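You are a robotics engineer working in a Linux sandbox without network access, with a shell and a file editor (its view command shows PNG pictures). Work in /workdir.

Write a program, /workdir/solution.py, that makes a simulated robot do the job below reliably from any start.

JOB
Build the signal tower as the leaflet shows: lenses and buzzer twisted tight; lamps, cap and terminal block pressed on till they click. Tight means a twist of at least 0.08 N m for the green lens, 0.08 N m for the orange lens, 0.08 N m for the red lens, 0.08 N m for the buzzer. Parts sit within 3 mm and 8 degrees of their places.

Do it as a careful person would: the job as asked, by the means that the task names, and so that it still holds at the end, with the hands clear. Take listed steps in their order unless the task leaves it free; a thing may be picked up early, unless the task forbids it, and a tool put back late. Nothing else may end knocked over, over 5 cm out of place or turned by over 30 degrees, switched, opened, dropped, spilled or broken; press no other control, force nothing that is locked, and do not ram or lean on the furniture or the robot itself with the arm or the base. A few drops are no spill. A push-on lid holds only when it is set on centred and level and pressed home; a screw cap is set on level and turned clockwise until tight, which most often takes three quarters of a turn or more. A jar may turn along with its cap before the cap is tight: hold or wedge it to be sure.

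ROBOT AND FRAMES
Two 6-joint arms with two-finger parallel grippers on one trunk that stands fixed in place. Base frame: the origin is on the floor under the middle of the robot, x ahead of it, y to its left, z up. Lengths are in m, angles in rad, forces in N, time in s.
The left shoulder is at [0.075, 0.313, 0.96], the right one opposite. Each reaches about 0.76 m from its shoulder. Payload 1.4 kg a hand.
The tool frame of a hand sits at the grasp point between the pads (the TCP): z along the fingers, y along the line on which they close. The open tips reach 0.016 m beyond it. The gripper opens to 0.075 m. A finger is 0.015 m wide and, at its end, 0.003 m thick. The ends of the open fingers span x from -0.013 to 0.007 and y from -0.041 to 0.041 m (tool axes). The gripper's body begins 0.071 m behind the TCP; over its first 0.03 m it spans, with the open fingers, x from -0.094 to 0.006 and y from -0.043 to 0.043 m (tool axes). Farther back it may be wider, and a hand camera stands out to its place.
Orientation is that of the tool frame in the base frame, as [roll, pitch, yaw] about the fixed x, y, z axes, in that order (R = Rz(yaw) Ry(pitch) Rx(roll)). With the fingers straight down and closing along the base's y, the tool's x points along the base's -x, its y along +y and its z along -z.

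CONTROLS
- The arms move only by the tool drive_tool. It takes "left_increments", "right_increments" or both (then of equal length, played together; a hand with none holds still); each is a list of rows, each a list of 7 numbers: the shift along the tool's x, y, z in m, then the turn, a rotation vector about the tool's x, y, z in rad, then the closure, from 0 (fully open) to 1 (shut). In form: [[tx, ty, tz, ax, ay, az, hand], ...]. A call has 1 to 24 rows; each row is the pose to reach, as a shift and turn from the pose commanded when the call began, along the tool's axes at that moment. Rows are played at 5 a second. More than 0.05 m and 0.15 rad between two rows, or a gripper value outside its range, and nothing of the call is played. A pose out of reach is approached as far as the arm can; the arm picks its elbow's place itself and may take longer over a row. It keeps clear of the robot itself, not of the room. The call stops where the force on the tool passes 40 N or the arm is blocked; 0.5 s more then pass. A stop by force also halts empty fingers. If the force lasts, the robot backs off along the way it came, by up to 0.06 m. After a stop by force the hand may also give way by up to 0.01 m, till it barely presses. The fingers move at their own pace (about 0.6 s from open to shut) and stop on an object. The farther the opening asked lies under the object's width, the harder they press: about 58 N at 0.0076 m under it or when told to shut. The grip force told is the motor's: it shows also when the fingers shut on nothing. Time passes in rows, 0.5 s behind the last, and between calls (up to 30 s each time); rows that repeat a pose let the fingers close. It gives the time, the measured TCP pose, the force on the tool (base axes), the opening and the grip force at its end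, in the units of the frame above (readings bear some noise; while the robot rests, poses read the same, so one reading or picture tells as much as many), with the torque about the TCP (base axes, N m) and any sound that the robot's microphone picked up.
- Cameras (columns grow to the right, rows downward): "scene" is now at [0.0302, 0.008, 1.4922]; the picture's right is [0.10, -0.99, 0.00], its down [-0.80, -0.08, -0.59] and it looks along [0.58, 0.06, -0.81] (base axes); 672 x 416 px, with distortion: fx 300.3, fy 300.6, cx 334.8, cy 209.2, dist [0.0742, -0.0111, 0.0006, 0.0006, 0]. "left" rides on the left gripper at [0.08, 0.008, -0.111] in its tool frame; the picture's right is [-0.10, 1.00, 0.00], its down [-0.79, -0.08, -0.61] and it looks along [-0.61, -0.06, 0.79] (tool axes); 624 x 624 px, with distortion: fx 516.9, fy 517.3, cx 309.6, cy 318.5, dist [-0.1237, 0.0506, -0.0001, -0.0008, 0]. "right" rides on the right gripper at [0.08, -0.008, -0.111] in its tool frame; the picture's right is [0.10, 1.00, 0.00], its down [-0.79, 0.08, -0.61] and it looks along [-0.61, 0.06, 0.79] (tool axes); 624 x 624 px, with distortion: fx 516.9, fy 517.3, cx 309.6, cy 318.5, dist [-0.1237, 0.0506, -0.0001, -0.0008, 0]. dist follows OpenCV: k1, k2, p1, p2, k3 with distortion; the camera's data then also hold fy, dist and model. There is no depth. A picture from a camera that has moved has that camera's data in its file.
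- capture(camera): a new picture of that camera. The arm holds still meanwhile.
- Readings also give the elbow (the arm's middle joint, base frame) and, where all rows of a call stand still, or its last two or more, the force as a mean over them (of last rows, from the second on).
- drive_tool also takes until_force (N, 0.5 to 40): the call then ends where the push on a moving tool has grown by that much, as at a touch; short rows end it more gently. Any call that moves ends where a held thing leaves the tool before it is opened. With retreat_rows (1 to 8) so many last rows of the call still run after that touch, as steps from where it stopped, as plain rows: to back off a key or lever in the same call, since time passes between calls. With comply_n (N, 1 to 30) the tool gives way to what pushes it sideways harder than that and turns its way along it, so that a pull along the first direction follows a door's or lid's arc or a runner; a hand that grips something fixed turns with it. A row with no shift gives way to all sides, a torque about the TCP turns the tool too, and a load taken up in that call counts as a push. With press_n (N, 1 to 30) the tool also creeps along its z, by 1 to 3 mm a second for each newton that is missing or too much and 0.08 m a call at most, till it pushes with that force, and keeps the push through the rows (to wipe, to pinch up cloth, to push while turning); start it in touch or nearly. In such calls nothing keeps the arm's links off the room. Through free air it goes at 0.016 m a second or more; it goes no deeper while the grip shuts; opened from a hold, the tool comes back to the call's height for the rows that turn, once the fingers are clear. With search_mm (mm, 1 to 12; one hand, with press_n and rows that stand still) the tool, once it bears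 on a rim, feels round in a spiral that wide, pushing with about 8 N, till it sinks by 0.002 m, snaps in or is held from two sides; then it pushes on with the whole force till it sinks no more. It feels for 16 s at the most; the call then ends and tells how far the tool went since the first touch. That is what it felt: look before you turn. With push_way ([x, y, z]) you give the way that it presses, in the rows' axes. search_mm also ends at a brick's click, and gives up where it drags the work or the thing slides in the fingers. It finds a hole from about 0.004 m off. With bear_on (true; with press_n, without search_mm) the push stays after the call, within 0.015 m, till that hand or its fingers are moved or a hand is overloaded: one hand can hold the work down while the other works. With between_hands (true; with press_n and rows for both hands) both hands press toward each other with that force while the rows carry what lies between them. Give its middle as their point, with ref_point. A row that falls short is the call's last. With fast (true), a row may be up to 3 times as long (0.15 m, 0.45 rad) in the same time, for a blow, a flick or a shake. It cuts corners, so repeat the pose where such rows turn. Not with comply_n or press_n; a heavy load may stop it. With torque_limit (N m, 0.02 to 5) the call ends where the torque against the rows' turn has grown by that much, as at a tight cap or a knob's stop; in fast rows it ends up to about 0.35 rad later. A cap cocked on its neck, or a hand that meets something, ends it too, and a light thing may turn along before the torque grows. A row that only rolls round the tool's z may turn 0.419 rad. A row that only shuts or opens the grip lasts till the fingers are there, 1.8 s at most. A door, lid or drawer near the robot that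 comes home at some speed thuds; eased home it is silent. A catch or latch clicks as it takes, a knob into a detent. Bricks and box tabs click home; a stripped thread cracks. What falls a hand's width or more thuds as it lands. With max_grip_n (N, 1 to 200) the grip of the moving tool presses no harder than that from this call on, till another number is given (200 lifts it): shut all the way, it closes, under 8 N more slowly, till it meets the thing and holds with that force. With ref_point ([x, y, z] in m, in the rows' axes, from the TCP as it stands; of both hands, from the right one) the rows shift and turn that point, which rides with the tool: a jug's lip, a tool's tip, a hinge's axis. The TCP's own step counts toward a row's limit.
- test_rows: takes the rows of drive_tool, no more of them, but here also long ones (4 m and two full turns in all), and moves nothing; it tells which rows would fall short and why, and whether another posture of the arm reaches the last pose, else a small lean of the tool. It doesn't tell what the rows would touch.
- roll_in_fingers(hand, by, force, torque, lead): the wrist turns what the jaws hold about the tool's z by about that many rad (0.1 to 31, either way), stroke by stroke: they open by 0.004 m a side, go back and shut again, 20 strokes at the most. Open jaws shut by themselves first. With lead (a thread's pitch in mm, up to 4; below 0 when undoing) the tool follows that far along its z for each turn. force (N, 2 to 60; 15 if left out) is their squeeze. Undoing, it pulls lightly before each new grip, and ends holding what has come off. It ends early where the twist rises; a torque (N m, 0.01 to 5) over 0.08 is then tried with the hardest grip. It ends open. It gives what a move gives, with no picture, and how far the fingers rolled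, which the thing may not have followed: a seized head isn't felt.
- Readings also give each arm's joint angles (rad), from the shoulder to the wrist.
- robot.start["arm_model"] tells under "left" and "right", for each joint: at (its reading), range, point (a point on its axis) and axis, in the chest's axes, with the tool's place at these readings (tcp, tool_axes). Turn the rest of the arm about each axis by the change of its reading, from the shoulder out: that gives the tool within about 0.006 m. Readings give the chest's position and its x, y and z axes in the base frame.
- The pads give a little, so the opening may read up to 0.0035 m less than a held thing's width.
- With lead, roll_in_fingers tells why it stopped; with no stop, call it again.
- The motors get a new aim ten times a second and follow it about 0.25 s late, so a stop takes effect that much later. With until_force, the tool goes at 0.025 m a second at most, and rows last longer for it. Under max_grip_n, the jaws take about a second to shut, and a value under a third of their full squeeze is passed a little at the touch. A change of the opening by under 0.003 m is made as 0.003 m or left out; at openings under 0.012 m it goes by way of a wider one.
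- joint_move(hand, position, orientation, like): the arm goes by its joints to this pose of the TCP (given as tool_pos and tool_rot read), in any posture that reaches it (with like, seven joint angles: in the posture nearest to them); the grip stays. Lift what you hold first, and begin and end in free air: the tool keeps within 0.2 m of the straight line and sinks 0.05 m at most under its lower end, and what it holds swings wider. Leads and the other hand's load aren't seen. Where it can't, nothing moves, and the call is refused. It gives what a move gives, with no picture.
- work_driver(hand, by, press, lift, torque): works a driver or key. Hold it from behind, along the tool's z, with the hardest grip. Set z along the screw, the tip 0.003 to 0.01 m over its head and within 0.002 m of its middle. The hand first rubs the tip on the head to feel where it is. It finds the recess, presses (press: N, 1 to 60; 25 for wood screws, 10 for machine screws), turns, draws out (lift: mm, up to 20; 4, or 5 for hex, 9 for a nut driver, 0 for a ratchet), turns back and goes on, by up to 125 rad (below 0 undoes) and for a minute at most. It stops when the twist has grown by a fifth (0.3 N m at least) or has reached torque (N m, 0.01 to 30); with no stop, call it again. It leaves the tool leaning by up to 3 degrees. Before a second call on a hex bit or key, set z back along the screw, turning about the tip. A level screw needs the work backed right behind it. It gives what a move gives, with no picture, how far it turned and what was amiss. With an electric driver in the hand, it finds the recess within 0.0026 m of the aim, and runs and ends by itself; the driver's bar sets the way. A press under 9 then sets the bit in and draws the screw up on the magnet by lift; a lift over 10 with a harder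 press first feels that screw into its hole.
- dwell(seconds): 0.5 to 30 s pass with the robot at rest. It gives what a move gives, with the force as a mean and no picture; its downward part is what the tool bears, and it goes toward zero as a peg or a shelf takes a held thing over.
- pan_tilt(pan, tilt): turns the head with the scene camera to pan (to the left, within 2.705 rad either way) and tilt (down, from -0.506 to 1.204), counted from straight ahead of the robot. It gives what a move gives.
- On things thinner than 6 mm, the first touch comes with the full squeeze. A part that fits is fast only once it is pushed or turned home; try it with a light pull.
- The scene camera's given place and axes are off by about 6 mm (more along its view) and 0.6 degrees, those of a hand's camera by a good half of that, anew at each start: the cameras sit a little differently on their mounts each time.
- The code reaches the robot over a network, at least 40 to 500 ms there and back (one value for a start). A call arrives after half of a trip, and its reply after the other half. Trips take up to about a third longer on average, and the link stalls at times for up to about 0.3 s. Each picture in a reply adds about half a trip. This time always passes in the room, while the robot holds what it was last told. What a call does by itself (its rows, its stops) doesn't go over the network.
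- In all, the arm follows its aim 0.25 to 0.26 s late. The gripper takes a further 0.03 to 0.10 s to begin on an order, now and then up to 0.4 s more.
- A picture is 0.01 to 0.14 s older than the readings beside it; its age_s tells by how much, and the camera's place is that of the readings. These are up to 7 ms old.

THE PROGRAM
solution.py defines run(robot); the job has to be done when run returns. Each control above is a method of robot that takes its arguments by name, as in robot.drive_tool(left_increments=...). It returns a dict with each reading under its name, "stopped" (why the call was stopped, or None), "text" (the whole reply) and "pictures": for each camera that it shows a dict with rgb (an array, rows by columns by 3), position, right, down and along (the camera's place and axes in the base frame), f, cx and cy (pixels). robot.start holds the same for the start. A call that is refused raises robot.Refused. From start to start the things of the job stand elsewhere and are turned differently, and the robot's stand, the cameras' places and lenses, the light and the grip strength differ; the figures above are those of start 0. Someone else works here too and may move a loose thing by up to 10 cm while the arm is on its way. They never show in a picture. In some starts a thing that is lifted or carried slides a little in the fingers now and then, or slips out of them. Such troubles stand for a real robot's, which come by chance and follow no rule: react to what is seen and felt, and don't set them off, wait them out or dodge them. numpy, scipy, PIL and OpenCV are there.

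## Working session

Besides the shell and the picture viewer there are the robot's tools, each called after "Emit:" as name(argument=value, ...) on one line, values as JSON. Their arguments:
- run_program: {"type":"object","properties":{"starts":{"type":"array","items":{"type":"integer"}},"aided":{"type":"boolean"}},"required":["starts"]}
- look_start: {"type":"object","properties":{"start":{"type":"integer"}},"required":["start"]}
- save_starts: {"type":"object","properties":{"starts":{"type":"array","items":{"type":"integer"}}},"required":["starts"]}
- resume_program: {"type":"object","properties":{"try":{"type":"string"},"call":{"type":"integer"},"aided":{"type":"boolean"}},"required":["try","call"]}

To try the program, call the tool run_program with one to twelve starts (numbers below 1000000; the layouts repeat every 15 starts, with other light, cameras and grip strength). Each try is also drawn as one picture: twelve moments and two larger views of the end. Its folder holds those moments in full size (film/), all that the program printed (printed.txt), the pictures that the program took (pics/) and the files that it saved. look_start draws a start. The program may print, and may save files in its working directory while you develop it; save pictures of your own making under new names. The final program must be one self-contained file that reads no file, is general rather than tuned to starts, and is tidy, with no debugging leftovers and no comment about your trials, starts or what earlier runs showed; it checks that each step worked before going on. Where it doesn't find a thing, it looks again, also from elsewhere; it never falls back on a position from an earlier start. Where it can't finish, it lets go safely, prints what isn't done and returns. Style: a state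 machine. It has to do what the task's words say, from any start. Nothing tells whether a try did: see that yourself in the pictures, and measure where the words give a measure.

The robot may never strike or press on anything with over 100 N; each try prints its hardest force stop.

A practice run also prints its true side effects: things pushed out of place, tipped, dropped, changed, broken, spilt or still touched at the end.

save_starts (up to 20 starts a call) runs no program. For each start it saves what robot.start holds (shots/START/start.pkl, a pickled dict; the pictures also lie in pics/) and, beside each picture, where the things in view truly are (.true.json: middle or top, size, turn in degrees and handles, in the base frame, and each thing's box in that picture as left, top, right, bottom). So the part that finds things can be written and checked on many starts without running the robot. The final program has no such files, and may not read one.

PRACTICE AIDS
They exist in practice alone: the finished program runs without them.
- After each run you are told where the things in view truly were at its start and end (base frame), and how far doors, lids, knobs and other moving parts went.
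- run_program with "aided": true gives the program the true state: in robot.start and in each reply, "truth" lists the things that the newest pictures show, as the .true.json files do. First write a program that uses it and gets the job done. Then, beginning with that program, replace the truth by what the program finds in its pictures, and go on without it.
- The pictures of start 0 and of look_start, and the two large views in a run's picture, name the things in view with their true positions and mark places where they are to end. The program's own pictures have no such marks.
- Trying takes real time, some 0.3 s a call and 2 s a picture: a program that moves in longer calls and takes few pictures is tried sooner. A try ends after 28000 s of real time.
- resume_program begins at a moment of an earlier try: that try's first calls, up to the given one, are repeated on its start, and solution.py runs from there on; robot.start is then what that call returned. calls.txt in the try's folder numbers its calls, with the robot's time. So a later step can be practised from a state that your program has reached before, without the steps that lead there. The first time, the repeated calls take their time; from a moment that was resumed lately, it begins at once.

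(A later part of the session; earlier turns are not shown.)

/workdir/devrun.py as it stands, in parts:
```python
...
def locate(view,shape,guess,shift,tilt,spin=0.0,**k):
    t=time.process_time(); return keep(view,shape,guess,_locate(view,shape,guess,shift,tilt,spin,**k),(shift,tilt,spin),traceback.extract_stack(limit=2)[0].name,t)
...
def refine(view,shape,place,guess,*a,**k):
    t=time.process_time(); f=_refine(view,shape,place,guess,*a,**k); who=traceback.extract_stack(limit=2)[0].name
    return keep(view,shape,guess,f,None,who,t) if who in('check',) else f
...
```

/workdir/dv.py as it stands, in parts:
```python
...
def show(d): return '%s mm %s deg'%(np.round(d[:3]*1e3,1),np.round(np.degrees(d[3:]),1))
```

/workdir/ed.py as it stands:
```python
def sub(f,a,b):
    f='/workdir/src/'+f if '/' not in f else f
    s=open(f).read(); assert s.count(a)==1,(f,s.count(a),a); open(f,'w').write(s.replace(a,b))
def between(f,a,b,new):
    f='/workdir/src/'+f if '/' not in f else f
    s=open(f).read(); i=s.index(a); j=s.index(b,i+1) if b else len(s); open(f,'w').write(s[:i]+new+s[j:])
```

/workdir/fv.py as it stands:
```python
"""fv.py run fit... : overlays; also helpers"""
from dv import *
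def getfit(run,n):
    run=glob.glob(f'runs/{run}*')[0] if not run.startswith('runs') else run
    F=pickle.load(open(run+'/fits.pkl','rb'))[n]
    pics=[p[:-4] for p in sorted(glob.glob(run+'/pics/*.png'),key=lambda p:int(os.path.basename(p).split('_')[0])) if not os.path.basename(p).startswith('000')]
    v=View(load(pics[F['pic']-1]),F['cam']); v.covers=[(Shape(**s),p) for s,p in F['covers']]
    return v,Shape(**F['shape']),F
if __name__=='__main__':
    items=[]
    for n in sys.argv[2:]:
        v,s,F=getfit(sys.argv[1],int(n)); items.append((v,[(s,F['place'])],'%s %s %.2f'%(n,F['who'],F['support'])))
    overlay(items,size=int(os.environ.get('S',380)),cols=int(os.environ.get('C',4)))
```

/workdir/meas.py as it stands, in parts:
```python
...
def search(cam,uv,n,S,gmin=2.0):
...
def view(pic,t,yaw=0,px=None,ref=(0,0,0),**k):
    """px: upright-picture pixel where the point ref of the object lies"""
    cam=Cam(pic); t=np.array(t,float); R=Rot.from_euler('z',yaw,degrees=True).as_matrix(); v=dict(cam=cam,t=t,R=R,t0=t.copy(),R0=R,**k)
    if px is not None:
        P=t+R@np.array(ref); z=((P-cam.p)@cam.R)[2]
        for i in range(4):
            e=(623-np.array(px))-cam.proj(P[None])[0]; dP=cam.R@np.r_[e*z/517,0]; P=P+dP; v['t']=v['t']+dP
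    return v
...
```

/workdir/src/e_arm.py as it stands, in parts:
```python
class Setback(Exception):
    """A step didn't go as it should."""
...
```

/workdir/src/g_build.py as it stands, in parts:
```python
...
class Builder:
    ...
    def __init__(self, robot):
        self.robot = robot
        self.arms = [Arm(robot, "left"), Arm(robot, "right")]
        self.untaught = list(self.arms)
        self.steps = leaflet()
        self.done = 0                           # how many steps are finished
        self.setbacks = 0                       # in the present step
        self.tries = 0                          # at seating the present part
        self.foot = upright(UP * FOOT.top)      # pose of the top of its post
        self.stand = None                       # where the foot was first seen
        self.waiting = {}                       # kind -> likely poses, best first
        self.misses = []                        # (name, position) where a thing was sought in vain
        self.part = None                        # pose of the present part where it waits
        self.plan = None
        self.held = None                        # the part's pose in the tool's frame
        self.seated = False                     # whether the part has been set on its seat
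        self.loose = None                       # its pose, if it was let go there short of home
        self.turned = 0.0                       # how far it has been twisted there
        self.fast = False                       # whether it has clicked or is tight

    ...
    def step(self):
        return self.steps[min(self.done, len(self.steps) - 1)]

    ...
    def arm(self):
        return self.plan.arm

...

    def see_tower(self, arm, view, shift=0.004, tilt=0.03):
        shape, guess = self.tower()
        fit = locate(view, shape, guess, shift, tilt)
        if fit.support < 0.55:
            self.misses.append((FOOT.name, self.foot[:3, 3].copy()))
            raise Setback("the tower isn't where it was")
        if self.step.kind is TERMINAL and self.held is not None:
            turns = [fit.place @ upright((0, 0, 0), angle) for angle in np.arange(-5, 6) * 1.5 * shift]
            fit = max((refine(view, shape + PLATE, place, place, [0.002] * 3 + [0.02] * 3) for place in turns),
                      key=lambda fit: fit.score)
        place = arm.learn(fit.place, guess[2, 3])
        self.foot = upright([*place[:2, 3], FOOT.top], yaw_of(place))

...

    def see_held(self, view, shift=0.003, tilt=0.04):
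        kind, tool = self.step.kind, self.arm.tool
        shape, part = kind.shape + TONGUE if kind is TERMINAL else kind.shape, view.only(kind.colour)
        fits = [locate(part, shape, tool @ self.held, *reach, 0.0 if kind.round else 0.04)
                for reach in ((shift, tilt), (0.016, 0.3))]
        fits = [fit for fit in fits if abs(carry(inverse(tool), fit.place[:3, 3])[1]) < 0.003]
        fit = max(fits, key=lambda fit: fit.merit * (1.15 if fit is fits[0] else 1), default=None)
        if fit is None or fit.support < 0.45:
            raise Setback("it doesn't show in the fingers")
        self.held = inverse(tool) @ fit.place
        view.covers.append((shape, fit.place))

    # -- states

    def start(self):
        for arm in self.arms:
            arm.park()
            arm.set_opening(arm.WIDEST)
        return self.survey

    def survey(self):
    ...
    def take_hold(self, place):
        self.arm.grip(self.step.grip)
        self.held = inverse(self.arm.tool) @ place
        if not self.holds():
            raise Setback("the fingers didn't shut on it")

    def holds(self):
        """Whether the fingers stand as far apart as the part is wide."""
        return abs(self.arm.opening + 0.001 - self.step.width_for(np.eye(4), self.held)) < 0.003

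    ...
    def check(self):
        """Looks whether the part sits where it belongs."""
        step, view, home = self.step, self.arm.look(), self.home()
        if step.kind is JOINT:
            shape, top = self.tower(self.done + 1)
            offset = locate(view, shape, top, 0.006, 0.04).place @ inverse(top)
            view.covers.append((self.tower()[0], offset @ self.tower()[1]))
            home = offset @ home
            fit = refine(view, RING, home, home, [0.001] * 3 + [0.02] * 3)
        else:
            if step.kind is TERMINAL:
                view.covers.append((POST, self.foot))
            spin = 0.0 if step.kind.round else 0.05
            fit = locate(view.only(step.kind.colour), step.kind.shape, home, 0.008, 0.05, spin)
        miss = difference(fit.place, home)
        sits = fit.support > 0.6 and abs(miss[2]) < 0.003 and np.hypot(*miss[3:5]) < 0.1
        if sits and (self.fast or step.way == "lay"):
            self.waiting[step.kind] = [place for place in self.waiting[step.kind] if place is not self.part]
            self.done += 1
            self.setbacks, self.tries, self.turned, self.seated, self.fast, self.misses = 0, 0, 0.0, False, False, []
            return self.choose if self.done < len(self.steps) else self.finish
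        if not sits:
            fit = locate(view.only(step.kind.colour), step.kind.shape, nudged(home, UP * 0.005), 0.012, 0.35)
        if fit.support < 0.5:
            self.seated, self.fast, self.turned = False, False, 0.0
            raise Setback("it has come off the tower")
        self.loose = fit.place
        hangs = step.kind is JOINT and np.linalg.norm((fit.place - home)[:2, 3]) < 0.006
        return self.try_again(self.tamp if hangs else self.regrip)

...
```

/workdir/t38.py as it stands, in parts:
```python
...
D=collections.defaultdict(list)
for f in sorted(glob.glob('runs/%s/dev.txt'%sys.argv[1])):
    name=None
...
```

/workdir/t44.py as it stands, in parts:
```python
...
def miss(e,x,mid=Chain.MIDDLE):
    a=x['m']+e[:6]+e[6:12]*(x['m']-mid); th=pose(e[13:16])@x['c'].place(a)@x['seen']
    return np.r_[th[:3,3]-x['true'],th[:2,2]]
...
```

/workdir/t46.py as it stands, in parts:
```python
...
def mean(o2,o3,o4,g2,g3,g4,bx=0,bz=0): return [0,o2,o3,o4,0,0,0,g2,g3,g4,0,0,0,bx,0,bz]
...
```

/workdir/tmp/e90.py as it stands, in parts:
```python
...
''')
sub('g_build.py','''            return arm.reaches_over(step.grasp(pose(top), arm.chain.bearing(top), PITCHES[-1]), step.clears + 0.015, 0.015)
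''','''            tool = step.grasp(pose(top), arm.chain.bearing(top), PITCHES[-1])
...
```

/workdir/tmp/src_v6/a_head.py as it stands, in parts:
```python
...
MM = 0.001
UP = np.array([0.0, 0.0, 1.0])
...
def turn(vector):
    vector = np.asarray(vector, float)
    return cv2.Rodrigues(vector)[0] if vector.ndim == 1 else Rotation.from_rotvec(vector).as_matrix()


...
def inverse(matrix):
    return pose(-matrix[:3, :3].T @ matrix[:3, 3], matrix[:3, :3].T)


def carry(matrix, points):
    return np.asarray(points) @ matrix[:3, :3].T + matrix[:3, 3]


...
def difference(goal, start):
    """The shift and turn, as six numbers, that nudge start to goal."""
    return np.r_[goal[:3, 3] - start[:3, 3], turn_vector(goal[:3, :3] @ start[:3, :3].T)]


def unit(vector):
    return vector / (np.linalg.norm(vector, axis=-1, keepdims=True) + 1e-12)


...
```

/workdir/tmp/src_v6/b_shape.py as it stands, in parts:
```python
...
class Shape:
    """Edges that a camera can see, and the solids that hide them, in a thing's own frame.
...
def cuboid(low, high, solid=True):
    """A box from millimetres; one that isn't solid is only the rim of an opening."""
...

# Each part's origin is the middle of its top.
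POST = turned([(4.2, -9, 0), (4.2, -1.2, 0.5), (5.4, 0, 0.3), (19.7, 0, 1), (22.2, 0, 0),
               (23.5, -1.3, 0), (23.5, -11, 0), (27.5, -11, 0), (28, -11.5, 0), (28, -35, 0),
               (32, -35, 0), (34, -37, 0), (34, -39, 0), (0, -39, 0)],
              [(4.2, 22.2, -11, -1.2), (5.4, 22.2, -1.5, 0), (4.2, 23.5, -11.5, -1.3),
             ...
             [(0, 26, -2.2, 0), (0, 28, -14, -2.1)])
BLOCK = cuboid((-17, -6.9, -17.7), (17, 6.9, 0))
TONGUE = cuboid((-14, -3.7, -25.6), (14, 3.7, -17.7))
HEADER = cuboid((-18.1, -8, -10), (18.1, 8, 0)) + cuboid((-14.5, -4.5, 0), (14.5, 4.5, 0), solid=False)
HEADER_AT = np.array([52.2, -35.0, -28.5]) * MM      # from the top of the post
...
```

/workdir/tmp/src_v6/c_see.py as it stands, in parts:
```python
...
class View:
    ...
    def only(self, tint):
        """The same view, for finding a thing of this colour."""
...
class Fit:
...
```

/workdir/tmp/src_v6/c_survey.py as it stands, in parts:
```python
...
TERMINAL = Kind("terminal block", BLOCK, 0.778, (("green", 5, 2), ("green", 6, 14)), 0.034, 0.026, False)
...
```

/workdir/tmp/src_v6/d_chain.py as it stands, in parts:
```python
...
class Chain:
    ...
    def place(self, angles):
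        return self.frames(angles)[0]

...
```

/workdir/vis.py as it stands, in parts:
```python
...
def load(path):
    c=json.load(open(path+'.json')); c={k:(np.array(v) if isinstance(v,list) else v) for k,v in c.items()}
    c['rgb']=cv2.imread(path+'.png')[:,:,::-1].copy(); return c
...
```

```bash
cd /workdir && cat > tmp/e93.py <<'E'
from ed import sub
sub('b_shape.py','''

# Each part's origin is the middle of its top.
''','''

def disc(middle, radius):
    """The rim of a level disc, from millimetres."""
    corners = [(middle + turn(UP * angle)[:, 0] * radius) * MM for angle in np.linspace(0, 2 * np.pi, 9)]
    return Shape(lines=[(a, b, 0.7) for a, b in zip(corners, corners[1:])])


# Each part's origin is the middle of its top.
''')
sub('b_shape.py','''BLOCK = cuboid((-17, -6.9, -17.7), (17, 6.9, 0))
''','''BLOCK = sum((disc((5.15 * n, 0, 0.6), 2.05) for n in np.arange(-2.5, 3)), cuboid((-17, -6.9, -17.7), (17, 6.9, 0)))
''')
E
PYTHONPATH=. python3 tmp/e93.py; cat > t50.py <<'E'
from fv import *
import re
out=[]
for run in sorted(glob.glob('runs/02[6-9]_*')+glob.glob('runs/03[1-4]_*')):
    if not os.path.exists(run+'/fits.pkl'): continue
    L=open(run+'/dev.txt').read().split('\n')
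    i=next((i for i,l in enumerate(L) if re.match(r'\s+push \d+ True',l)),None)
    if i is None or any('## choose 1' in l for l in L[:i]): continue
    res=np.array([float(x) for x in re.search(r'\[(.*?)\|',L[i])[1].split()]); w=float(L[i].split()[-2])
    nh=[int(l.split()[1]) for l in L[:i] if 'see_held' in l and l.startswith('  fit')]
    nc=next(int(l.split()[1]) for l in L[i:] if ' check ' in l and l.startswith('  fit'))
    row=[]
    for n in (nh[0],nh[-2],nc):
        v,s,F=getfit(run,n); shape=BLOCK+TONGUE if n!=nc else BLOCK
        f=locate(v.only('green'),shape,F['guess'],*F['args'])
        a=unit((F['place'][:3,3]-v.eye)*[1,1,0]); H=np.array([a,np.cross(UP,a),UP])
        d=difference(f.place,F['place']); 
        if n!=nc: row.append('d %4.1f %4.1f t%4.1f s%.2f>%.2f'%(*(H@d[:3]*1e3)[[0,2]],np.degrees(H[1]@d[3:]),F['support'],f.support))
        else: row.append('chk %4.1f %4.1f > %4.1f %4.1f s%.2f'%(*(H@difference(F['place'],F['guess'])[:3]*1e3)[[0,2]],*(H@difference(f.place,F['guess'])[:3]*1e3)[[0,2]],f.support))
    out.append((w>0.02,'%-12s %s res %4.1f %4.1f | '%(run[5:].replace('start',''),'W' if w>0.02 else 'N',*(H@res)[[0,2]])+' | '.join(row[1:])))
for _,l in sorted(out): print(l)
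E
python3 t50.py
```

```text
026_60       N res -2.7  1.4 | d -0.1  0.0 t 0.1 s0.79>0.81 | chk -1.3  1.3 > -1.5  1.3 s0.91
026_63       N res -0.9  0.9 | d  0.1 -0.1 t 0.1 s0.82>0.87 | chk -7.1  3.0 > -6.9  2.8 s0.87
027_60       N res -3.1  0.7 | d  0.0 -0.2 t-0.2 s0.86>0.81 | chk -1.0  1.3 > -1.2  1.2 s0.92
027_63       N res -0.7  0.3 | d -0.1  0.1 t-0.0 s0.85>0.83 | chk -1.3  0.9 >  0.0  0.5 s0.76
028_73       N res -3.1  0.7 | d -0.1  0.1 t 0.0 s0.88>0.80 | chk -3.4  1.3 > -2.2  0.9 s0.84
028_74       N res -1.3  1.1 | d -0.0 -0.1 t-0.3 s0.87>0.90 | chk -3.5  4.2 > -3.1  4.0 s0.90
028_75       N res -2.5  0.3 | d  0.0 -0.0 t-0.0 s0.80>0.69 | chk -2.0  1.3 > -2.1  1.3 s0.87
028_79       N res -0.9  0.6 | d  0.4 -0.2 t-0.2 s0.95>0.89 | chk -0.2  0.5 >  0.0  0.4 s0.94
028_81       N res -0.6  0.6 | d  0.4 -0.2 t-0.1 s0.94>0.92 | chk -0.1  0.9 >  0.2  0.7 s0.89
029_73       N res -2.0 -0.8 | d -0.2  0.0 t 0.1 s0.88>0.79 | chk -2.6  1.1 > -1.8 -3.2 s0.47
029_74       N res -0.9  1.4 | d -0.3  0.1 t-0.3 s0.81>0.82 | chk -0.4  2.5 > -1.4  3.0 s0.81
033_100      N res -1.5  0.4 | d  0.2 -0.6 t-1.3 s0.83>0.86 | chk -2.0  0.8 > -1.4  0.3 s0.93
033_103      N res -2.6  0.7 | d -0.1  0.0 t-0.1 s0.88>0.76 | chk -1.2  0.9 > -1.3  0.9 s0.92
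033_104      N res -0.5  1.0 | d  0.1 -0.2 t-0.2 s0.85>0.93 | chk -0.9  1.9 >  0.2  1.3 s0.85
033_105      N res -1.9  1.3 | d -0.0  0.1 t 0.1 s0.83>0.77 | chk -2.7  1.9 > -3.1  1.9 s0.92
033_96       N res -0.1  0.1 | d  0.2 -0.1 t 0.0 s0.80>0.90 | chk -0.7  0.5 > -0.6  0.4 s0.92
034_108      N res -1.5  0.9 | d  0.3 -0.1 t-0.2 s0.88>0.82 | chk -0.7  0.6 > -0.7  0.6 s0.95
034_109      N res -1.5  0.7 | d  0.1 -0.0 t-0.1 s0.87>0.79 | chk -0.1  0.6 >  2.2 -0.2 s0.84
034_110      N res -3.3  0.7 | d -1.3  0.5 t-0.8 s0.76>0.85 | chk -4.7  3.5 > -2.8  1.5 s0.81
034_111      N res  0.1  0.3 | d  0.3 -0.1 t-0.1 s0.83>0.82 | chk -0.5  0.6 > -0.5  0.5 s0.91
034_115      N res -0.2  0.0 | d  0.5 -0.7 t-1.3 s0.88>0.89 | chk -1.6  0.8 > -1.3  0.6 s0.94
034_118      N res -3.0  0.6 | d -0.1  0.0 t 0.1 s0.87>0.78 | chk -1.3  0.9 > -1.5  0.9 s0.89
034_119      N res -1.6  1.2 | d  0.4 -0.4 t-0.3 s0.89>0.89 | chk  0.8  0.8 >  0.8  0.9 s0.96
026_62       W res -0.3  1.0 | d  0.1 -0.1 t-0.5 s0.91>0.91 | chk  1.9  0.4 >  1.9  0.4 s0.92
026_71       W res -0.5  0.7 | d -0.0  0.0 t-0.1 s0.91>0.74 | chk  1.2  0.8 > -1.5  1.5 s0.73
027_46       W res  0.0  0.4 | d  0.2 -0.1 t 0.2 s0.90>0.91 | chk  0.6  0.7 >  0.7  0.6 s0.95
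028_72       W res  0.2  0.8 | d  0.1 -0.1 t 0.0 s0.92>0.92 | chk  1.2  0.4 >  1.3  0.2 s0.91
028_76       W res  0.3  0.4 | d  0.2 -0.1 t-0.1 s0.94>0.95 | chk  1.1  0.5 >  1.3  0.4 s0.95
028_77       W res -0.3  0.7 | d  0.1 -0.1 t 0.0 s0.96>0.97 | chk  0.5  0.9 >  0.6  0.8 s0.87
028_78       W res -0.7  1.3 | d  0.1 -0.1 t-0.1 s0.90>0.93 | chk -0.5  1.0 > -0.4  0.9 s0.91
028_80       W res -0.4 -0.5 | d  0.1 -0.1 t 0.1 s0.91>0.93 | chk  0.1 -0.5 >  0.1 -0.5 s0.95
028_82       W res -0.1  0.4 | d  0.1 -0.1 t-0.1 s0.95>0.96 | chk  0.7  0.8 >  0.7  0.7 s0.95
028_83       W res  0.2 -0.1 | d  0.2 -0.1 t 0.3 s0.83>0.87 | chk -0.0  0.1 >  0.0  0.1 s0.95
029_77       W res  0.8  0.6 | d  0.1 -0.1 t 0.0 s0.99>0.98 | chk  0.9  1.0 >  0.9  0.8 s0.81
031_86       W res -1.0  0.2 | d -0.1  0.0 t-0.1 s0.96>0.78 | chk  0.6  0.4 >  0.7  0.3 s0.94
032_91       W res -0.6  0.9 | d  0.3 -0.2 t-0.1 s0.89>0.92 | chk -0.4  0.9 > -0.4  0.9 s0.90
033_101      W res -0.7  0.5 | d  0.3 -0.2 t-0.1 s0.87>0.85 | chk  1.5  0.0 >  0.0  0.6 s0.86
033_102      W res  0.5  0.3 | d  0.1 -0.1 t-0.1 s0.94>0.94 | chk  1.2  0.5 >  1.3  0.3 s0.87
033_106      W res  0.9  0.8 | d  0.4  0.0 t 1.1 s0.85>0.83 | chk  0.8  1.1 >  1.0  1.0 s0.91
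033_107      W res -1.0  1.0 | d  0.1 -0.1 t 0.1 s0.95>0.95 | chk  0.9  1.0 >  1.0  0.9 s0.88
033_97       W res -1.5  0.6 | d  0.2 -0.1 t-0.0 s0.91>0.93 | chk  0.6  0.8 >  0.6  0.8 s0.94
033_98       W res -0.4 -0.3 | d  0.1 -0.1 t 0.0 s0.95>0.95 | chk -0.1 -0.4 > -0.0 -0.4 s0.94
033_99       W res -0.7  0.4 | d  0.1 -0.1 t-0.2 s0.89>0.93 | chk  0.1  0.2 >  0.1  0.2 s0.88
034_112      W res -0.8  0.2 | d  0.1 -0.1 t-0.1 s0.90>0.91 | chk  0.9  0.8 >  0.9  0.7 s0.82
034_113      W res -0.2 -0.1 | d  0.1 -0.0 t 0.1 s0.90>0.93 | chk  0.7 -0.2 >  0.8 -0.3 s0.94
034_114      W res -1.3  0.1 | d  0.0 -0.1 t-0.1 s0.90>0.91 | chk -0.1 -0.4 > -0.1 -0.4 s0.87
034_116      W res  0.2  0.9 | d  0.1 -0.1 t 0.0 s0.89>0.92 | chk  1.2  0.4 >  1.4  0.2 s0.97
034_117      W res  0.4  0.3 | d  0.2 -0.2 t-0.1 s0.92>0.95 | chk  1.3  0.5 >  1.4  0.4 s0.89
```

```bash
cd /workdir && grep -l "heard: pop\|'pop\| pop" runs/*/dev.txt | tr '\n' ' '; cat > t51.py <<'E'
from fv import *
import re
out=[]
for run in sorted(glob.glob('runs/02[6-9]_*')+glob.glob('runs/03[1-4]_*')):
    if not os.path.exists(run+'/fits.pkl'): continue
    L=open(run+'/dev.txt').read().split('\n')
    i=next((i for i,l in enumerate(L) if re.match(r'\s+push \d+ True',l)),None)
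    if i is None or any('## choose 1' in l for l in L[:i]): continue
    res=np.array([float(x) for x in re.search(r'\[(.*?)\|',L[i])[1].split()]); w=float(L[i].split()[-2])
    if w>0.02: continue
    Fs=pickle.load(open(run+'/fits.pkl','rb'))
    nh=[int(l.split()[1]) for l in L[:i] if 'see_held' in l and l.startswith('  fit')]
    rel=lambda F,k: inverse(F['cam'])@F[k]
    F0,F1=Fs[nh[0]],Fs[nh[-2]]
    p0=F1['cam']@rel(F0,'guess'); d=difference(F1['place'],p0)
    a=unit((F1['place'][:3,3]-F1['cam'][:3,3])*[1,1,0]); H=np.array([a,np.cross(UP,a),UP])
    pitch=[l for l in L[:i] if l.startswith('  plan')][-1].split()[2]
    nt=[int(l.split()[1]) for l in L[:i] if 'see_tower' in l and l.startswith('  fit')][-1]
    T=Fs[nt]; hd=carry(T['place'],HEADER_AT)
    out.append('p%-4s %-8s res %4.1f %4.1f %4.1f | held-taken %4.1f %4.1f %4.1f tilt %4.1f | post %s'%(pitch,run[5:].replace('start',''),*(H@res),*(H@d[:3]*1e3),np.degrees(H[1]@d[3:]),(H@(T['place'][:3,3]-hd)*1e3).round()))
print('\n'.join(sorted(out)))
E
python3 t51.py
```

```text
runs/028_start74/dev.txt runs/034_start110/dev.txt p0.35 028_74   res -1.3  0.0  1.1 | held-taken -1.3 -0.6  0.7 tilt  1.0 | post [ 54. -31.  29.]
p0.35 029_74   res -0.9 -0.5  1.4 | held-taken -1.5  0.2  1.0 tilt  1.2 | post [ 54. -32.  29.]
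p0.35 033_100  res -1.5  0.8  0.4 | held-taken -0.7  0.1  1.4 tilt  1.4 | post [-54.  32.  28.]
p0.35 033_104  res -0.6  0.5  1.0 | held-taken -1.5  0.5  0.8 tilt  0.9 | post [ 54. -31.  29.]
p0.35 034_110  res -3.3  0.6  0.7 | held-taken -1.2 -0.0  0.9 tilt  1.6 | post [ 54. -31.  29.]
p0.35 034_115  res -0.2 -0.5  0.0 | held-taken -0.3  0.1  0.6 tilt  1.3 | post [-54.  32.  28.]
p0.35 034_119  res -1.6  0.4  1.2 | held-taken -1.9  0.8  0.9 tilt  1.0 | post [ 54. -32.  29.]
p0.65 028_81   res -0.6  0.2  0.6 | held-taken  0.4 -0.6 -1.2 tilt  1.2 | post [-51.  38.  28.]
p0.65 033_96   res -0.1  0.3  0.1 | held-taken  1.3  0.3 -0.3 tilt  0.3 | post [-49.  40.  28.]
p0.65 034_111  res  0.1  0.1  0.3 | held-taken  1.1  0.7 -0.7 tilt  0.3 | post [-50.  38.  28.]
p0.75 028_79   res -0.9  1.7  0.6 | held-taken  0.0 -0.4 -0.1 tilt  0.7 | post [-51.  37.  28.]
p0.75 034_108  res -1.5  0.6  0.9 | held-taken -0.3 -0.2  0.7 tilt  0.4 | post [-50.  37.  28.]
p0.75 034_109  res -1.5 -0.1  0.7 | held-taken -0.8  0.3  0.5 tilt  0.4 | post [-50.  38.  28.]
p0.8  026_60   res -2.7 -0.6  1.4 | held-taken -1.7  0.1  0.9 tilt  0.8 | post [ 54. -32.  29.]
p0.8  026_63   res -0.9 -0.8  0.9 | held-taken -0.9 -0.5  0.6 tilt  0.6 | post [-51.  37.  28.]
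p0.8  027_60   res -3.1 -0.5  0.7 | held-taken -1.3 -0.1  0.5 tilt  1.0 | post [ 54. -32.  28.]
p0.8  027_63   res -0.6 -1.1  0.3 | held-taken  1.2 -0.4 -0.1 tilt  2.1 | post [-51.  37.  29.]
p0.8  028_73   res -3.1  1.3  0.7 | held-taken -1.2 -0.2  0.4 tilt  1.4 | post [-51.  37.  28.]
p0.8  028_75   res -2.5 -0.8  0.3 | held-taken -1.7  0.1  0.9 tilt  1.2 | post [ 54. -32.  29.]
p0.8  029_73   res -1.9  3.8 -0.8 | held-taken -1.1 -0.2  0.2 tilt  0.9 | post [-51.  37.  28.]
p0.8  033_103  res -2.6  1.6  0.7 | held-taken -1.6 -0.6  0.6 tilt  0.7 | post [-51.  37.  28.]
p0.8  033_105  res -1.9  1.4  1.3 | held-taken -0.9 -0.4  0.2 tilt  1.1 | post [ 55. -31.  28.]
p0.8  034_118  res -3.0  1.1  0.6 | held-taken -0.6  0.4  0.4 tilt  0.9 | post [-50.  38.  28.]
```

```bash
cd /workdir && cat > t52.py <<'E'
from fv import *
import re
cases=[]
for run in sorted(glob.glob('runs/02[6-9]_*')+glob.glob('runs/03[1-4]_*')):
    if not os.path.exists(run+'/fits.pkl'): continue
    L=open(run+'/dev.txt').read().split('\n')
    i=next((i for i,l in enumerate(L) if re.match(r'\s+push \d+ True',l)),None)
    if i is None or any('## choose 1' in l for l in L[:i]): continue
    res=np.array([float(x) for x in re.search(r'\[(.*?)\|',L[i])[1].split()]); w=float(L[i].split()[-2])
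    nh=[int(l.split()[1]) for l in L[:i] if 'see_held' in l and l.startswith('  fit')]
    nc=next(int(l.split()[1]) for l in L[i:] if ' check ' in l and l.startswith('  fit'))
    c=[getfit(run,n) for n in (nh[-2],nc)]
    cases.append((w>0.02,res,[(v.only('green'),F) for v,s,F in c]))
dots=sum((disc((5.15*n,0,0.6),2.05) for n in np.arange(-2.5,3)),Shape())
for hw,hl,h,tw,th,dot in ((6.9,17,17.7,3.7,25.6,0),(7.0,17,17.7,3.7,25.6,0),(7.0,17,17.7,3.8,25.6,0),(7.05,17,17.8,3.8,25.7,0),(7.1,17,17.8,3.9,25.8,0),(7.05,17,17.8,3.8,25.7,1)):
    B=cuboid((-hl,-hw,-h),(hl,hw,0))+(dots if dot else Shape()); T=cuboid((-14,-tw,-th),(14,tw,-h))
    R={0:[],1:[]}
    for W,res,fs in cases:
        row=[]
        for k,(v,F) in enumerate(fs):
            sh,ti,sp=F['args']; spread=np.array([sh/2]*3+[ti/2]*2+[sp/2])
            f=refine(v,B+T if k==0 else B,F['place'],F['guess'] if k else F['place'],spread*(1 if k else 3))
            a=unit((F['place'][:3,3]-v.eye)*[1,1,0])
            row+=[a@res+a@(f.place-F['place'])[:3,3]*1e3,f.score] if k==0 else [a@(f.place-F['guess'])[:3,3]*1e3,(f.place-F['guess'])[2,3]*1e3,f.score]
        R[W].append(row)
    print((hw,h,tw,th,dot),*('%s res %.1f±%.1f sc %.3f chk %.1f±%.1f z %.1f±%.1f sc %.3f |'%(n,r[:,0].mean(),r[:,0].std(),r[:,1].mean(),r[:,2].mean(),r[:,2].std(),r[:,3].mean(),r[:,3].std(),r[:,4].mean()) for n,r in zip('NW',map(np.array,R.values()))))
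E
python3 t52.py
```

```text
(6.9, 17.7, 3.7, 25.6, 0) N res -1.8±1.2 sc 0.506 chk -1.8±1.7 z 1.5±1.0 sc 0.629 | W res -0.3±0.6 sc 0.548 chk 0.6±0.6 z 0.5±0.5 sc 0.594 |
(7.0, 17.7, 3.7, 25.6, 0) N res -1.1±1.1 sc 0.522 chk -0.4±1.8 z 1.0±1.2 sc 0.631 | W res 0.0±0.7 sc 0.542 chk 0.7±0.6 z 0.4±0.5 sc 0.583 |
(7.0, 17.7, 3.8, 25.6, 0) N res -0.9±1.1 sc 0.521 chk -0.4±1.8 z 1.0±1.2 sc 0.631 | W res 0.1±0.7 sc 0.542 chk 0.7±0.6 z 0.4±0.5 sc 0.583 |
(7.05, 17.8, 3.8, 25.7, 0) N res -0.4±1.1 sc 0.524 chk 0.5±1.9 z 0.6±1.1 sc 0.630 | W res 0.5±0.7 sc 0.528 chk 0.7±0.7 z 0.5±0.6 sc 0.566 |
(7.1, 17.8, 3.9, 25.8, 0) N res 0.1±1.2 sc 0.523 chk 1.3±1.8 z 0.2±1.1 sc 0.629 | W res 1.2±0.8 sc 0.517 chk 0.6±0.7 z 0.5±0.6 sc 0.563 |
(7.05, 17.8, 3.8, 25.7, 1) N res -0.2±1.1 sc 0.512 chk 0.8±1.8 z 0.3±1.0 sc 0.619 | W res 0.6±0.7 sc 0.571 chk 0.7±0.6 z 0.4±0.5 sc 0.613 |
```

```bash
cd /workdir && cp tmp/src_v6/b_shape.py src/b_shape.py && cat > t53.py <<'E'
from fv import *
tot=0
for run in sorted(glob.glob('runs/02[0-9]_*')+glob.glob('runs/03[1-4]_*')):
    if not os.path.exists(run+'/fits.pkl') or 'start110' in run: continue
    Fs=[F for F in pickle.load(open(run+'/fits.pkl','rb'))]
    for a,b in zip(Fs,Fs[1:]):
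        if a['who']==b['who']=='see_held' and a['pic']==b['pic']:
            tot+=1; m=lambda F:F['score']*(0.5+F['support'])
            d=difference(b['place'],a['place'])
            if m(b)>1.15*m(a) and (np.linalg.norm(d[:3])>0.0015 or np.linalg.norm(d[3:])>0.04) or a['support']<0.55:
                print(run[5:],a['n'],'step',a['step'],'sup %.2f %.2f sc %.2f %.2f'%(a['support'],b['support'],a['score'],b['score']),show(d))
print(tot)
E
python3 t53.py
```

```text
023_start46 132 step 10 sup 0.32 0.83 sc 0.16 0.54 [  1.    4.4 -12.8] mm [-6.1  5.3  0.1] deg
023_start50 135 step 11 sup 0.40 0.79 sc 0.28 0.60 [-1.4  1.4 -1.8] mm [-0.5 -6.3  0. ] deg
023_start55 89 step 6 sup 0.07 0.78 sc 0.09 0.34 [ -0.9   0.1 -15.8] mm [-0.1 -1.6 -0. ] deg
024_start58 58 step 3 sup 0.46 0.87 sc 0.17 0.62 [  2.3  -1.3 -16.9] mm [ 0.3  2.1 -0. ] deg
027_start63 34 step 1 sup 0.42 0.88 sc 0.30 0.75 [ 2.3 -2.6 -0.4] mm [ 2.9  0.9 -0. ] deg
028_start79 130 step 9 sup 0.40 0.79 sc 0.26 0.54 [-4.7  1.8 -1.5] mm [-2.6 -6.8  0. ] deg
028_start82 55 step 3 sup 0.42 0.87 sc 0.19 0.61 [  0.6  -0.2 -13.8] mm [0.5 0.8 0. ] deg
029_start74 84 step 6 sup 0.55 0.86 sc 0.21 0.39 [-0.8  0.6 -3.3] mm [-1.  -1.2 -0. ] deg
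031_start86 148 step 11 sup 0.58 0.89 sc 0.41 0.68 [ 2.6  2.5 -1.7] mm [-1.1  1.9 -0. ] deg
032_start91 54 step 3 sup 0.38 0.92 sc 0.17 0.66 [ -1.    0.2 -15.7] mm [-0.2 -1.5  0. ] deg
033_start102 118 step 9 sup 0.48 0.86 sc 0.25 0.62 [-2.8  2.7 -9.6] mm [-2.4 -2.4 -0. ] deg
033_start104 149 step 12 sup 0.44 0.96 sc 0.31 0.77 [ 2.   2.9 -2.8] mm [-2.2  3.5 -0. ] deg
033_start105 85 step 6 sup 0.50 0.91 sc 0.20 0.39 [-1.1  0.8 -1.5] mm [-1.5 -2.1  0. ] deg
033_start106 84 step 6 sup 0.12 0.89 sc 0.10 0.36 [ -0.7   0.3 -12.9] mm [-0.2 -1.  -0. ] deg
033_start98 112 step 9 sup 0.43 0.87 sc 0.20 0.60 [  1.7  -1.3 -12.3] mm [ 1.3  2.2 -0. ] deg
034_start109 46 step 3 sup 0.48 0.85 sc 0.28 0.55 [-0.7  0.7 -3.5] mm [-1.2 -1.3 -0. ] deg
034_start115 115 step 9 sup 0.47 0.91 sc 0.27 0.62 [-3.6  2.6 -5. ] mm [-4.2 -6.  -0.1] deg
034_start117 60 step 4 sup 0.53 0.90 sc 0.30 0.71 [-0.5 -1.9 -1.5] mm [ 2.3 -3.8 -0. ] deg
1898
```

```bash
cd /workdir && cat > tmp/e94.py <<'E'
from ed import sub, between
sub('b_shape.py','BLOCK = cuboid((-17, -6.9, -17.7), (17, 6.9, 0))','BLOCK = cuboid((-17, -7.05, -17.7), (17, 7.05, 0))')
sub('b_shape.py','TONGUE = cuboid((-14, -3.7, -25.6), (14, 3.7, -17.7))','TONGUE = cuboid((-14, -3.8, -25.6), (14, 3.8, -17.7))')
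between('g_build.py','    def see_held(self','    # -- states','''    def see_held(self, view):
        kind, tool = self.step.kind, self.arm.tool
        shape, part = kind.shape + TONGUE if kind is TERMINAL else kind.shape, view.only(kind.colour)
        best = Fit(None, 0.0, 0.45, 0)
        for shift, tilt in ((0.003, 0.04), (0.016, 0.3)):      # it may have slid in the fingers
            fit = locate(part, shape, tool @ self.held, shift, tilt, 0.0 if kind.round else 0.04)
            centred = abs(carry(inverse(tool), fit.place[:3, 3])[1]) < 0.003
            if centred and fit.support > best.support and fit.merit > 1.15 * best.merit:
                best = fit
        self.held = self.taken if best.place is None else inverse(tool) @ best.place
        if best.place is None and (self.setbacks < 2 or not self.holds()):
            raise Setback("it doesn't show in the fingers")
        view.covers.append((shape, tool @ self.held))

''')
sub('g_build.py','''        self.held = None                        # the part's pose in the tool's frame
''','''        self.held = None                        # the part's pose in the tool's frame
        self.taken = None                       # that pose when the fingers shut
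''')
sub('g_build.py','''        self.held = inverse(self.arm.tool) @ place
        if not self.holds():''','''        self.held = self.taken = inverse(self.arm.tool) @ place
        if not self.holds():''')
sub('g_build.py','''        sits = fit.support > 0.6 and abs(miss[2]) < 0.003 and np.hypot(*miss[3:5]) < 0.1
''','''        doubt = 0.003 if step.kind.round else 0.006      # the block is too small to judge its distance well
        sits = fit.support > 0.6 and abs(miss[2]) < doubt and np.hypot(*miss[3:5]) < 0.1
''')
E
PYTHONPATH=. python3 tmp/e94.py; awk '/## bring 3/,/## choose 4/' runs/034_start108/dev.txt | grep -v "stops so far: [0-9]*'\]$\|settle" | cut -c1-130 | head -34; echo; awk '/## line_up 2/,/## choose 3/' runs/034_start112/dev.txt | grep -v "stops so far: [0-9]*'\]$\|settle" | cut -c1-130 | head -32
```

```text
## bring 3 green lens call 126 foot [557.0 13.5]
  fit 46 see_held [-0.4 -0.9 0.6|0.5 0.3 -0.0] sup 0.86 sc 0.63 n 488 0.4s
  fit 47 see_held [-0.4 -0.9 0.6|0.5 0.3 -0.0] sup 0.85 sc 0.63 n 488 0.4s
  fit 48 see_tower [1.7 -0.1 1.3|0.5 0.9 -0.0] sup 0.77 sc 0.51 n 650 0.8s
## line_up 3 green lens call 129 foot [558.2 13.3]
  fit 49 see_held [-0.1 0.0 0.0|-0.0 -0.1 -0.0] sup 0.88 sc 0.61 n 476 0.4s
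  fit 50 see_held [-0.1 0.0 0.0|0.0 0.0 -0.0] sup 0.87 sc 0.61 n 488 0.6s
  fit 51 see_tower [-1.2 0.4 1.4|-0.2 0.1 -0.0] sup 0.79 sc 0.52 n 443 0.7s
  fit 52 see_held [-0.0 0.0 0.0|0.0 -0.0 -0.0] sup 0.87 sc 0.63 n 478 0.2s
  fit 53 see_held [-0.0 0.0 0.0|0.0 -0.0 -0.0] sup 0.87 sc 0.63 n 475 0.4s
  fit 54 see_tower [0.1 -0.2 1.5|-0.2 -0.0 0.0] sup 0.80 sc 0.53 n 420 0.5s
    line_up [-0.1 0.6 8.8|0.3 0.5 0.3] F [-0.8, 0.5, -0.4] Tz 0 w 0.0548 26.3
## seat 3 green lens call 137 foot [557.3 13.5]
    seat [-0.5 0.2 4.7|0.3 0.7 0.1] F [5.8, -2.8, 1.2] Tz -0.03 w 0.0545 25.9
## back_off 3 green lens call 139 foot [557.3 13.5]
  fit 55 see_held [-0.1 0.1 -0.1|-0.3 -0.3 0.0] sup 0.87 sc 0.61 n 485 0.2s
  fit 56 see_held [-0.1 0.1 -0.1|-0.3 -0.3 0.0] sup 0.87 sc 0.61 n 485 0.3s
  fit 57 see_tower [-0.1 -0.1 1.1|-0.0 0.0 -0.0] sup 0.75 sc 0.53 n 421 0.6s
    back_off [-1.0 1.1 8.4|0.1 0.3 0.3] F [2.5, -2.1, -0.1] Tz 0.02 w 0.0545 25.3
## bring 3 green lens call 142 foot [557.3 13.4]
  fit 58 see_held [-0.0 0.1 0.1|-0.1 -0.1 0.0] sup 0.83 sc 0.61 n 474 0.3s
  fit 59 see_held [-0.0 0.1 0.1|-0.1 -0.1 0.0] sup 0.82 sc 0.61 n 485 0.4s
  fit 60 see_tower [0.2 -0.8 -0.3|0.5 0.8 -0.0] sup 0.78 sc 0.50 n 674 0.8s
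## line_up 3 green lens call 145 foot [557.6 12.7]
  fit 61 see_held [0.0 -0.1 -0.1|0.1 0.1 -0.0] sup 0.86 sc 0.60 n 485 0.3s
  fit 62 see_held [0.0 -0.1 -0.0|0.0 -0.0 0.0] sup 0.87 sc 0.60 n 484 0.4s
  fit 63 see_tower [-0.3 0.9 0.3|-0.0 -0.0 -0.0] sup 0.76 sc 0.51 n 443 0.6s
    line_up [0.2 -0.5 8.3|0.1 0.2 0.1] F [-0.9, 1.3, -0.2] Tz 0.01 w 0.0545 25.8
## seat 3 green lens call 148 foot [557.4 13.5]
    seat [-0.3 -0.3 1.1|0.0 0.0 -0.1] F [0.3, 0.1, 2.2] Tz 0.03 w 0.0545 25.6
## twist 3 green lens call 150 foot [557.4 13.5]
    stroke [-0.4 -1.3 -2.2|0.2 0.2 -22.5] F [-0.1, -0.2, 1.3] Tz 0.01 w 0.0548 6.9
    stroke [-0.5 -0.3 -1.3|0.3 0.3 -22.7] F [-1.8, -0.3, 2.7] Tz 0.04 w 0.0548 5.9
    stroke [-0.7 -0.8 -0.8|0.3 0.2 -22.3] F [1.6, -1.6, 3.8] Tz 0.06 w 0.0548 6.1

## line_up 2 green lamp call 113 foot [524.8 21.3]
  fit 40 see_held [-0.0 0.0 0.1|0.2 0.2 0.0] sup 0.84 sc 0.52 n 234 0.3s
  fit 41 see_held [0.0 0.0 0.0|0.2 0.2 0.0] sup 0.84 sc 0.53 n 234 0.3s
  fit 42 see_tower [0.2 0.0 0.6|-0.5 -0.5 -0.0] sup 0.69 sc 0.49 n 594 0.4s
    line_up [-0.2 0.3 12.4|0.5 0.6 0.1] F [-0.4, 0.8, -1.2] Tz 0.05 w 0.0248 28.1
## seat 2 green lamp call 115 foot [524.8 21.5]
    slide True 5 [-0.0 0.2 6.8]
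    seat [0.1 0.2 6.8|1.0 1.6 -0.1] F [-3.8, 1.6, 3.3] Tz 0.04 w 0.0248 28.1
## press 2 green lamp call 122 foot [524.8 21.5]
    push 19 False [-0.5 0.5 6.9|-0.1 -0.1 -0.1] F [-2.7, 1.0, 1.1] Tz 0.02 w 0.0248 27
    press [-0.5 0.5 6.9|-0.1 -0.1 -0.1] F [-2.7, 1.0, 1.1] Tz 0.02 w 0.0248 27
## back_off 2 green lamp call 123 foot [524.8 21.5]
  fit 43 see_held [0.1 0.0 0.0|-0.1 0.2 0.0] sup 0.83 sc 0.52 n 233 0.3s
  fit 44 see_held [0.1 0.0 0.0|-0.1 0.2 0.0] sup 0.83 sc 0.52 n 233 0.5s
  fit 45 see_tower [0.2 0.7 0.6|-0.3 -0.5 -0.0] sup 0.70 sc 0.48 n 617 0.5s
    back_off [-1.4 0.5 12.6|0.3 0.7 -0.1] F [-1.9, 0.8, -0.1] Tz -0.01 w 0.0248 27.6
## bring 2 green lamp call 126 foot [524.8 22.2]
  fit 46 see_held [0.1 -0.0 -0.0|-0.0 -0.0 0.0] sup 0.82 sc 0.54 n 240 0.2s
  fit 47 see_held [0.1 -0.0 -0.0|-0.0 -0.0 0.0] sup 0.82 sc 0.54 n 240 0.4s
  fit 48 see_tower [0.3 0.2 -0.4|0.1 -0.1 -0.0] sup 0.71 sc 0.47 n 616 0.7s
## line_up 2 green lamp call 131 foot [525.0 22.3]
  fit 49 see_held [-0.1 0.1 0.0|0.0 0.1 -0.0] sup 0.78 sc 0.47 n 229 0.2s
  fit 50 see_held [-0.1 0.1 0.1|0.0 0.1 -0.0] sup 0.78 sc 0.47 n 229 0.3s
  fit 51 see_tower [-0.3 -0.4 -0.2|-0.1 -0.3 -0.0] sup 0.70 sc 0.48 n 606 0.3s
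    line_up [0.5 0.3 12.1|-0.1 0.1 0.1] F [-2.4, 0.4, 0.3] Tz 0.01 w 0.0248 27.3
## seat 2 green lamp call 134 foot [524.8 22.1]
    seat [0.9 -0.6 5.4|-0.3 -0.2 0.1] F [-0.8, 1.2, 3.0] Tz -0.03 w 0.0248 27.8
## press 2 green lamp call 136 foot [524.8 22.1]
  !! 137 drive_tool ['heard: snap'] tool [524.2 22.5 822.2] w 0.0248
    push 24 True [1.6 -1.1 -1.0|-0.3 -0.1 -0.2] F [-4.0, 1.8, -1.8] Tz 0.02 w 0.0248 28
    press [1.6 -1.1 -1.0|-0.3 -0.1 -0.2] F [-4.0, 1.8, -1.8] Tz 0.02 w 0.0248 28
## release 2 green lamp call 137 foot [524.8 22.1]
```

```bash
cd /workdir && ls && wc -l src/*.py && cat mk.py && cat tmp/e94.py
```

```text
cal.py
crop.py
dev.txt
devlib.py
devrun.py
dv.py
ed.py
exp.py
exp2.py
exp3.py
exp4.py
exp5.py
exp6.py
exp7.py
fv.py
kin.py
lg.sh
lm.py
m1.py
m2.py
meas.py
mk.py
mont.py
pics
runs
shots
solution.py
src
start0
t1.py
t10.py
t11.py
t12.py
t13.py
t14.py
t15.py
t16.py
t17.py
t18.py
t19.py
t2.py
t20.py
t21.py
t22.py
t23.py
t24.py
t25.py
t26.py
t27.py
t28.py
t29.py
t3.py
t30.py
t31.py
t32.py
t33.py
t34.py
t35.py
t36.py
t37.py
t38.py
t39.py
t4.py
t40.py
t41.py
t42.py
t43.py
t44.py
t45.py
t46.py
t47.py
t48.py
t49.py
t5.py
t50.py
t51.py
t52.py
t53.py
t6.py
t7.py
t8.py
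t9.py
tmp
vis.py
   77 src/a_head.py
  142 src/b_shape.py
  260 src/c_see.py
  105 src/c_survey.py
   46 src/d_chain.py
  277 src/e_arm.py
  103 src/f_steps.py
  580 src/g_build.py
 1590 total
import sys,glob
# mk.py file... : solution.py = src + given dev files
open('solution.py','w').write('\n\n\n'.join(open(f).read().strip('\n') for f in sorted(glob.glob('src/*.py'))+sys.argv[1:])+'\n')
from ed import sub, between
sub('b_shape.py','BLOCK = cuboid((-17, -6.9, -17.7), (17, 6.9, 0))','BLOCK = cuboid((-17, -7.05, -17.7), (17, 7.05, 0))')
sub('b_shape.py','TONGUE = cuboid((-14, -3.7, -25.6), (14, 3.7, -17.7))','TONGUE = cuboid((-14, -3.8, -25.6), (14, 3.8, -17.7))')
between('g_build.py','    def see_held(self','    # -- states','''    def see_held(self, view):
        kind, tool = self.step.kind, self.arm.tool
        shape, part = kind.shape + TONGUE if kind is TERMINAL else kind.shape, view.only(kind.colour)
        best = Fit(None, 0.0, 0.45, 0)
        for shift, tilt in ((0.003, 0.04), (0.016, 0.3)):      # it may have slid in the fingers
            fit = locate(part, shape, tool @ self.held, shift, tilt, 0.0 if kind.round else 0.04)
            centred = abs(carry(inverse(tool), fit.place[:3, 3])[1]) < 0.003
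            if centred and fit.support > best.support and fit.merit > 1.15 * best.merit:
                best = fit
        self.held = self.taken if best.place is None else inverse(tool) @ best.place
        if best.place is None and (self.setbacks < 2 or not self.holds()):
            raise Setback("it doesn't show in the fingers")
        view.covers.append((shape, tool @ self.held))

''')
sub('g_build.py','''        self.held = None                        # the part's pose in the tool's frame
''','''        self.held = None                        # the part's pose in the tool's frame
        self.taken = None                       # that pose when the fingers shut
''')
sub('g_build.py','''        self.held = inverse(self.arm.tool) @ place
        if not self.holds():''','''        self.held = self.taken = inverse(self.arm.tool) @ place
        if not self.holds():''')
sub('g_build.py','''        sits = fit.support > 0.6 and abs(miss[2]) < 0.003 and np.hypot(*miss[3:5]) < 0.1
''','''        doubt = 0.003 if step.kind.round else 0.006      # the block is too small to judge its distance well
        sits = fit.support > 0.6 and abs(miss[2]) < doubt and np.hypot(*miss[3:5]) < 0.1
''')
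```

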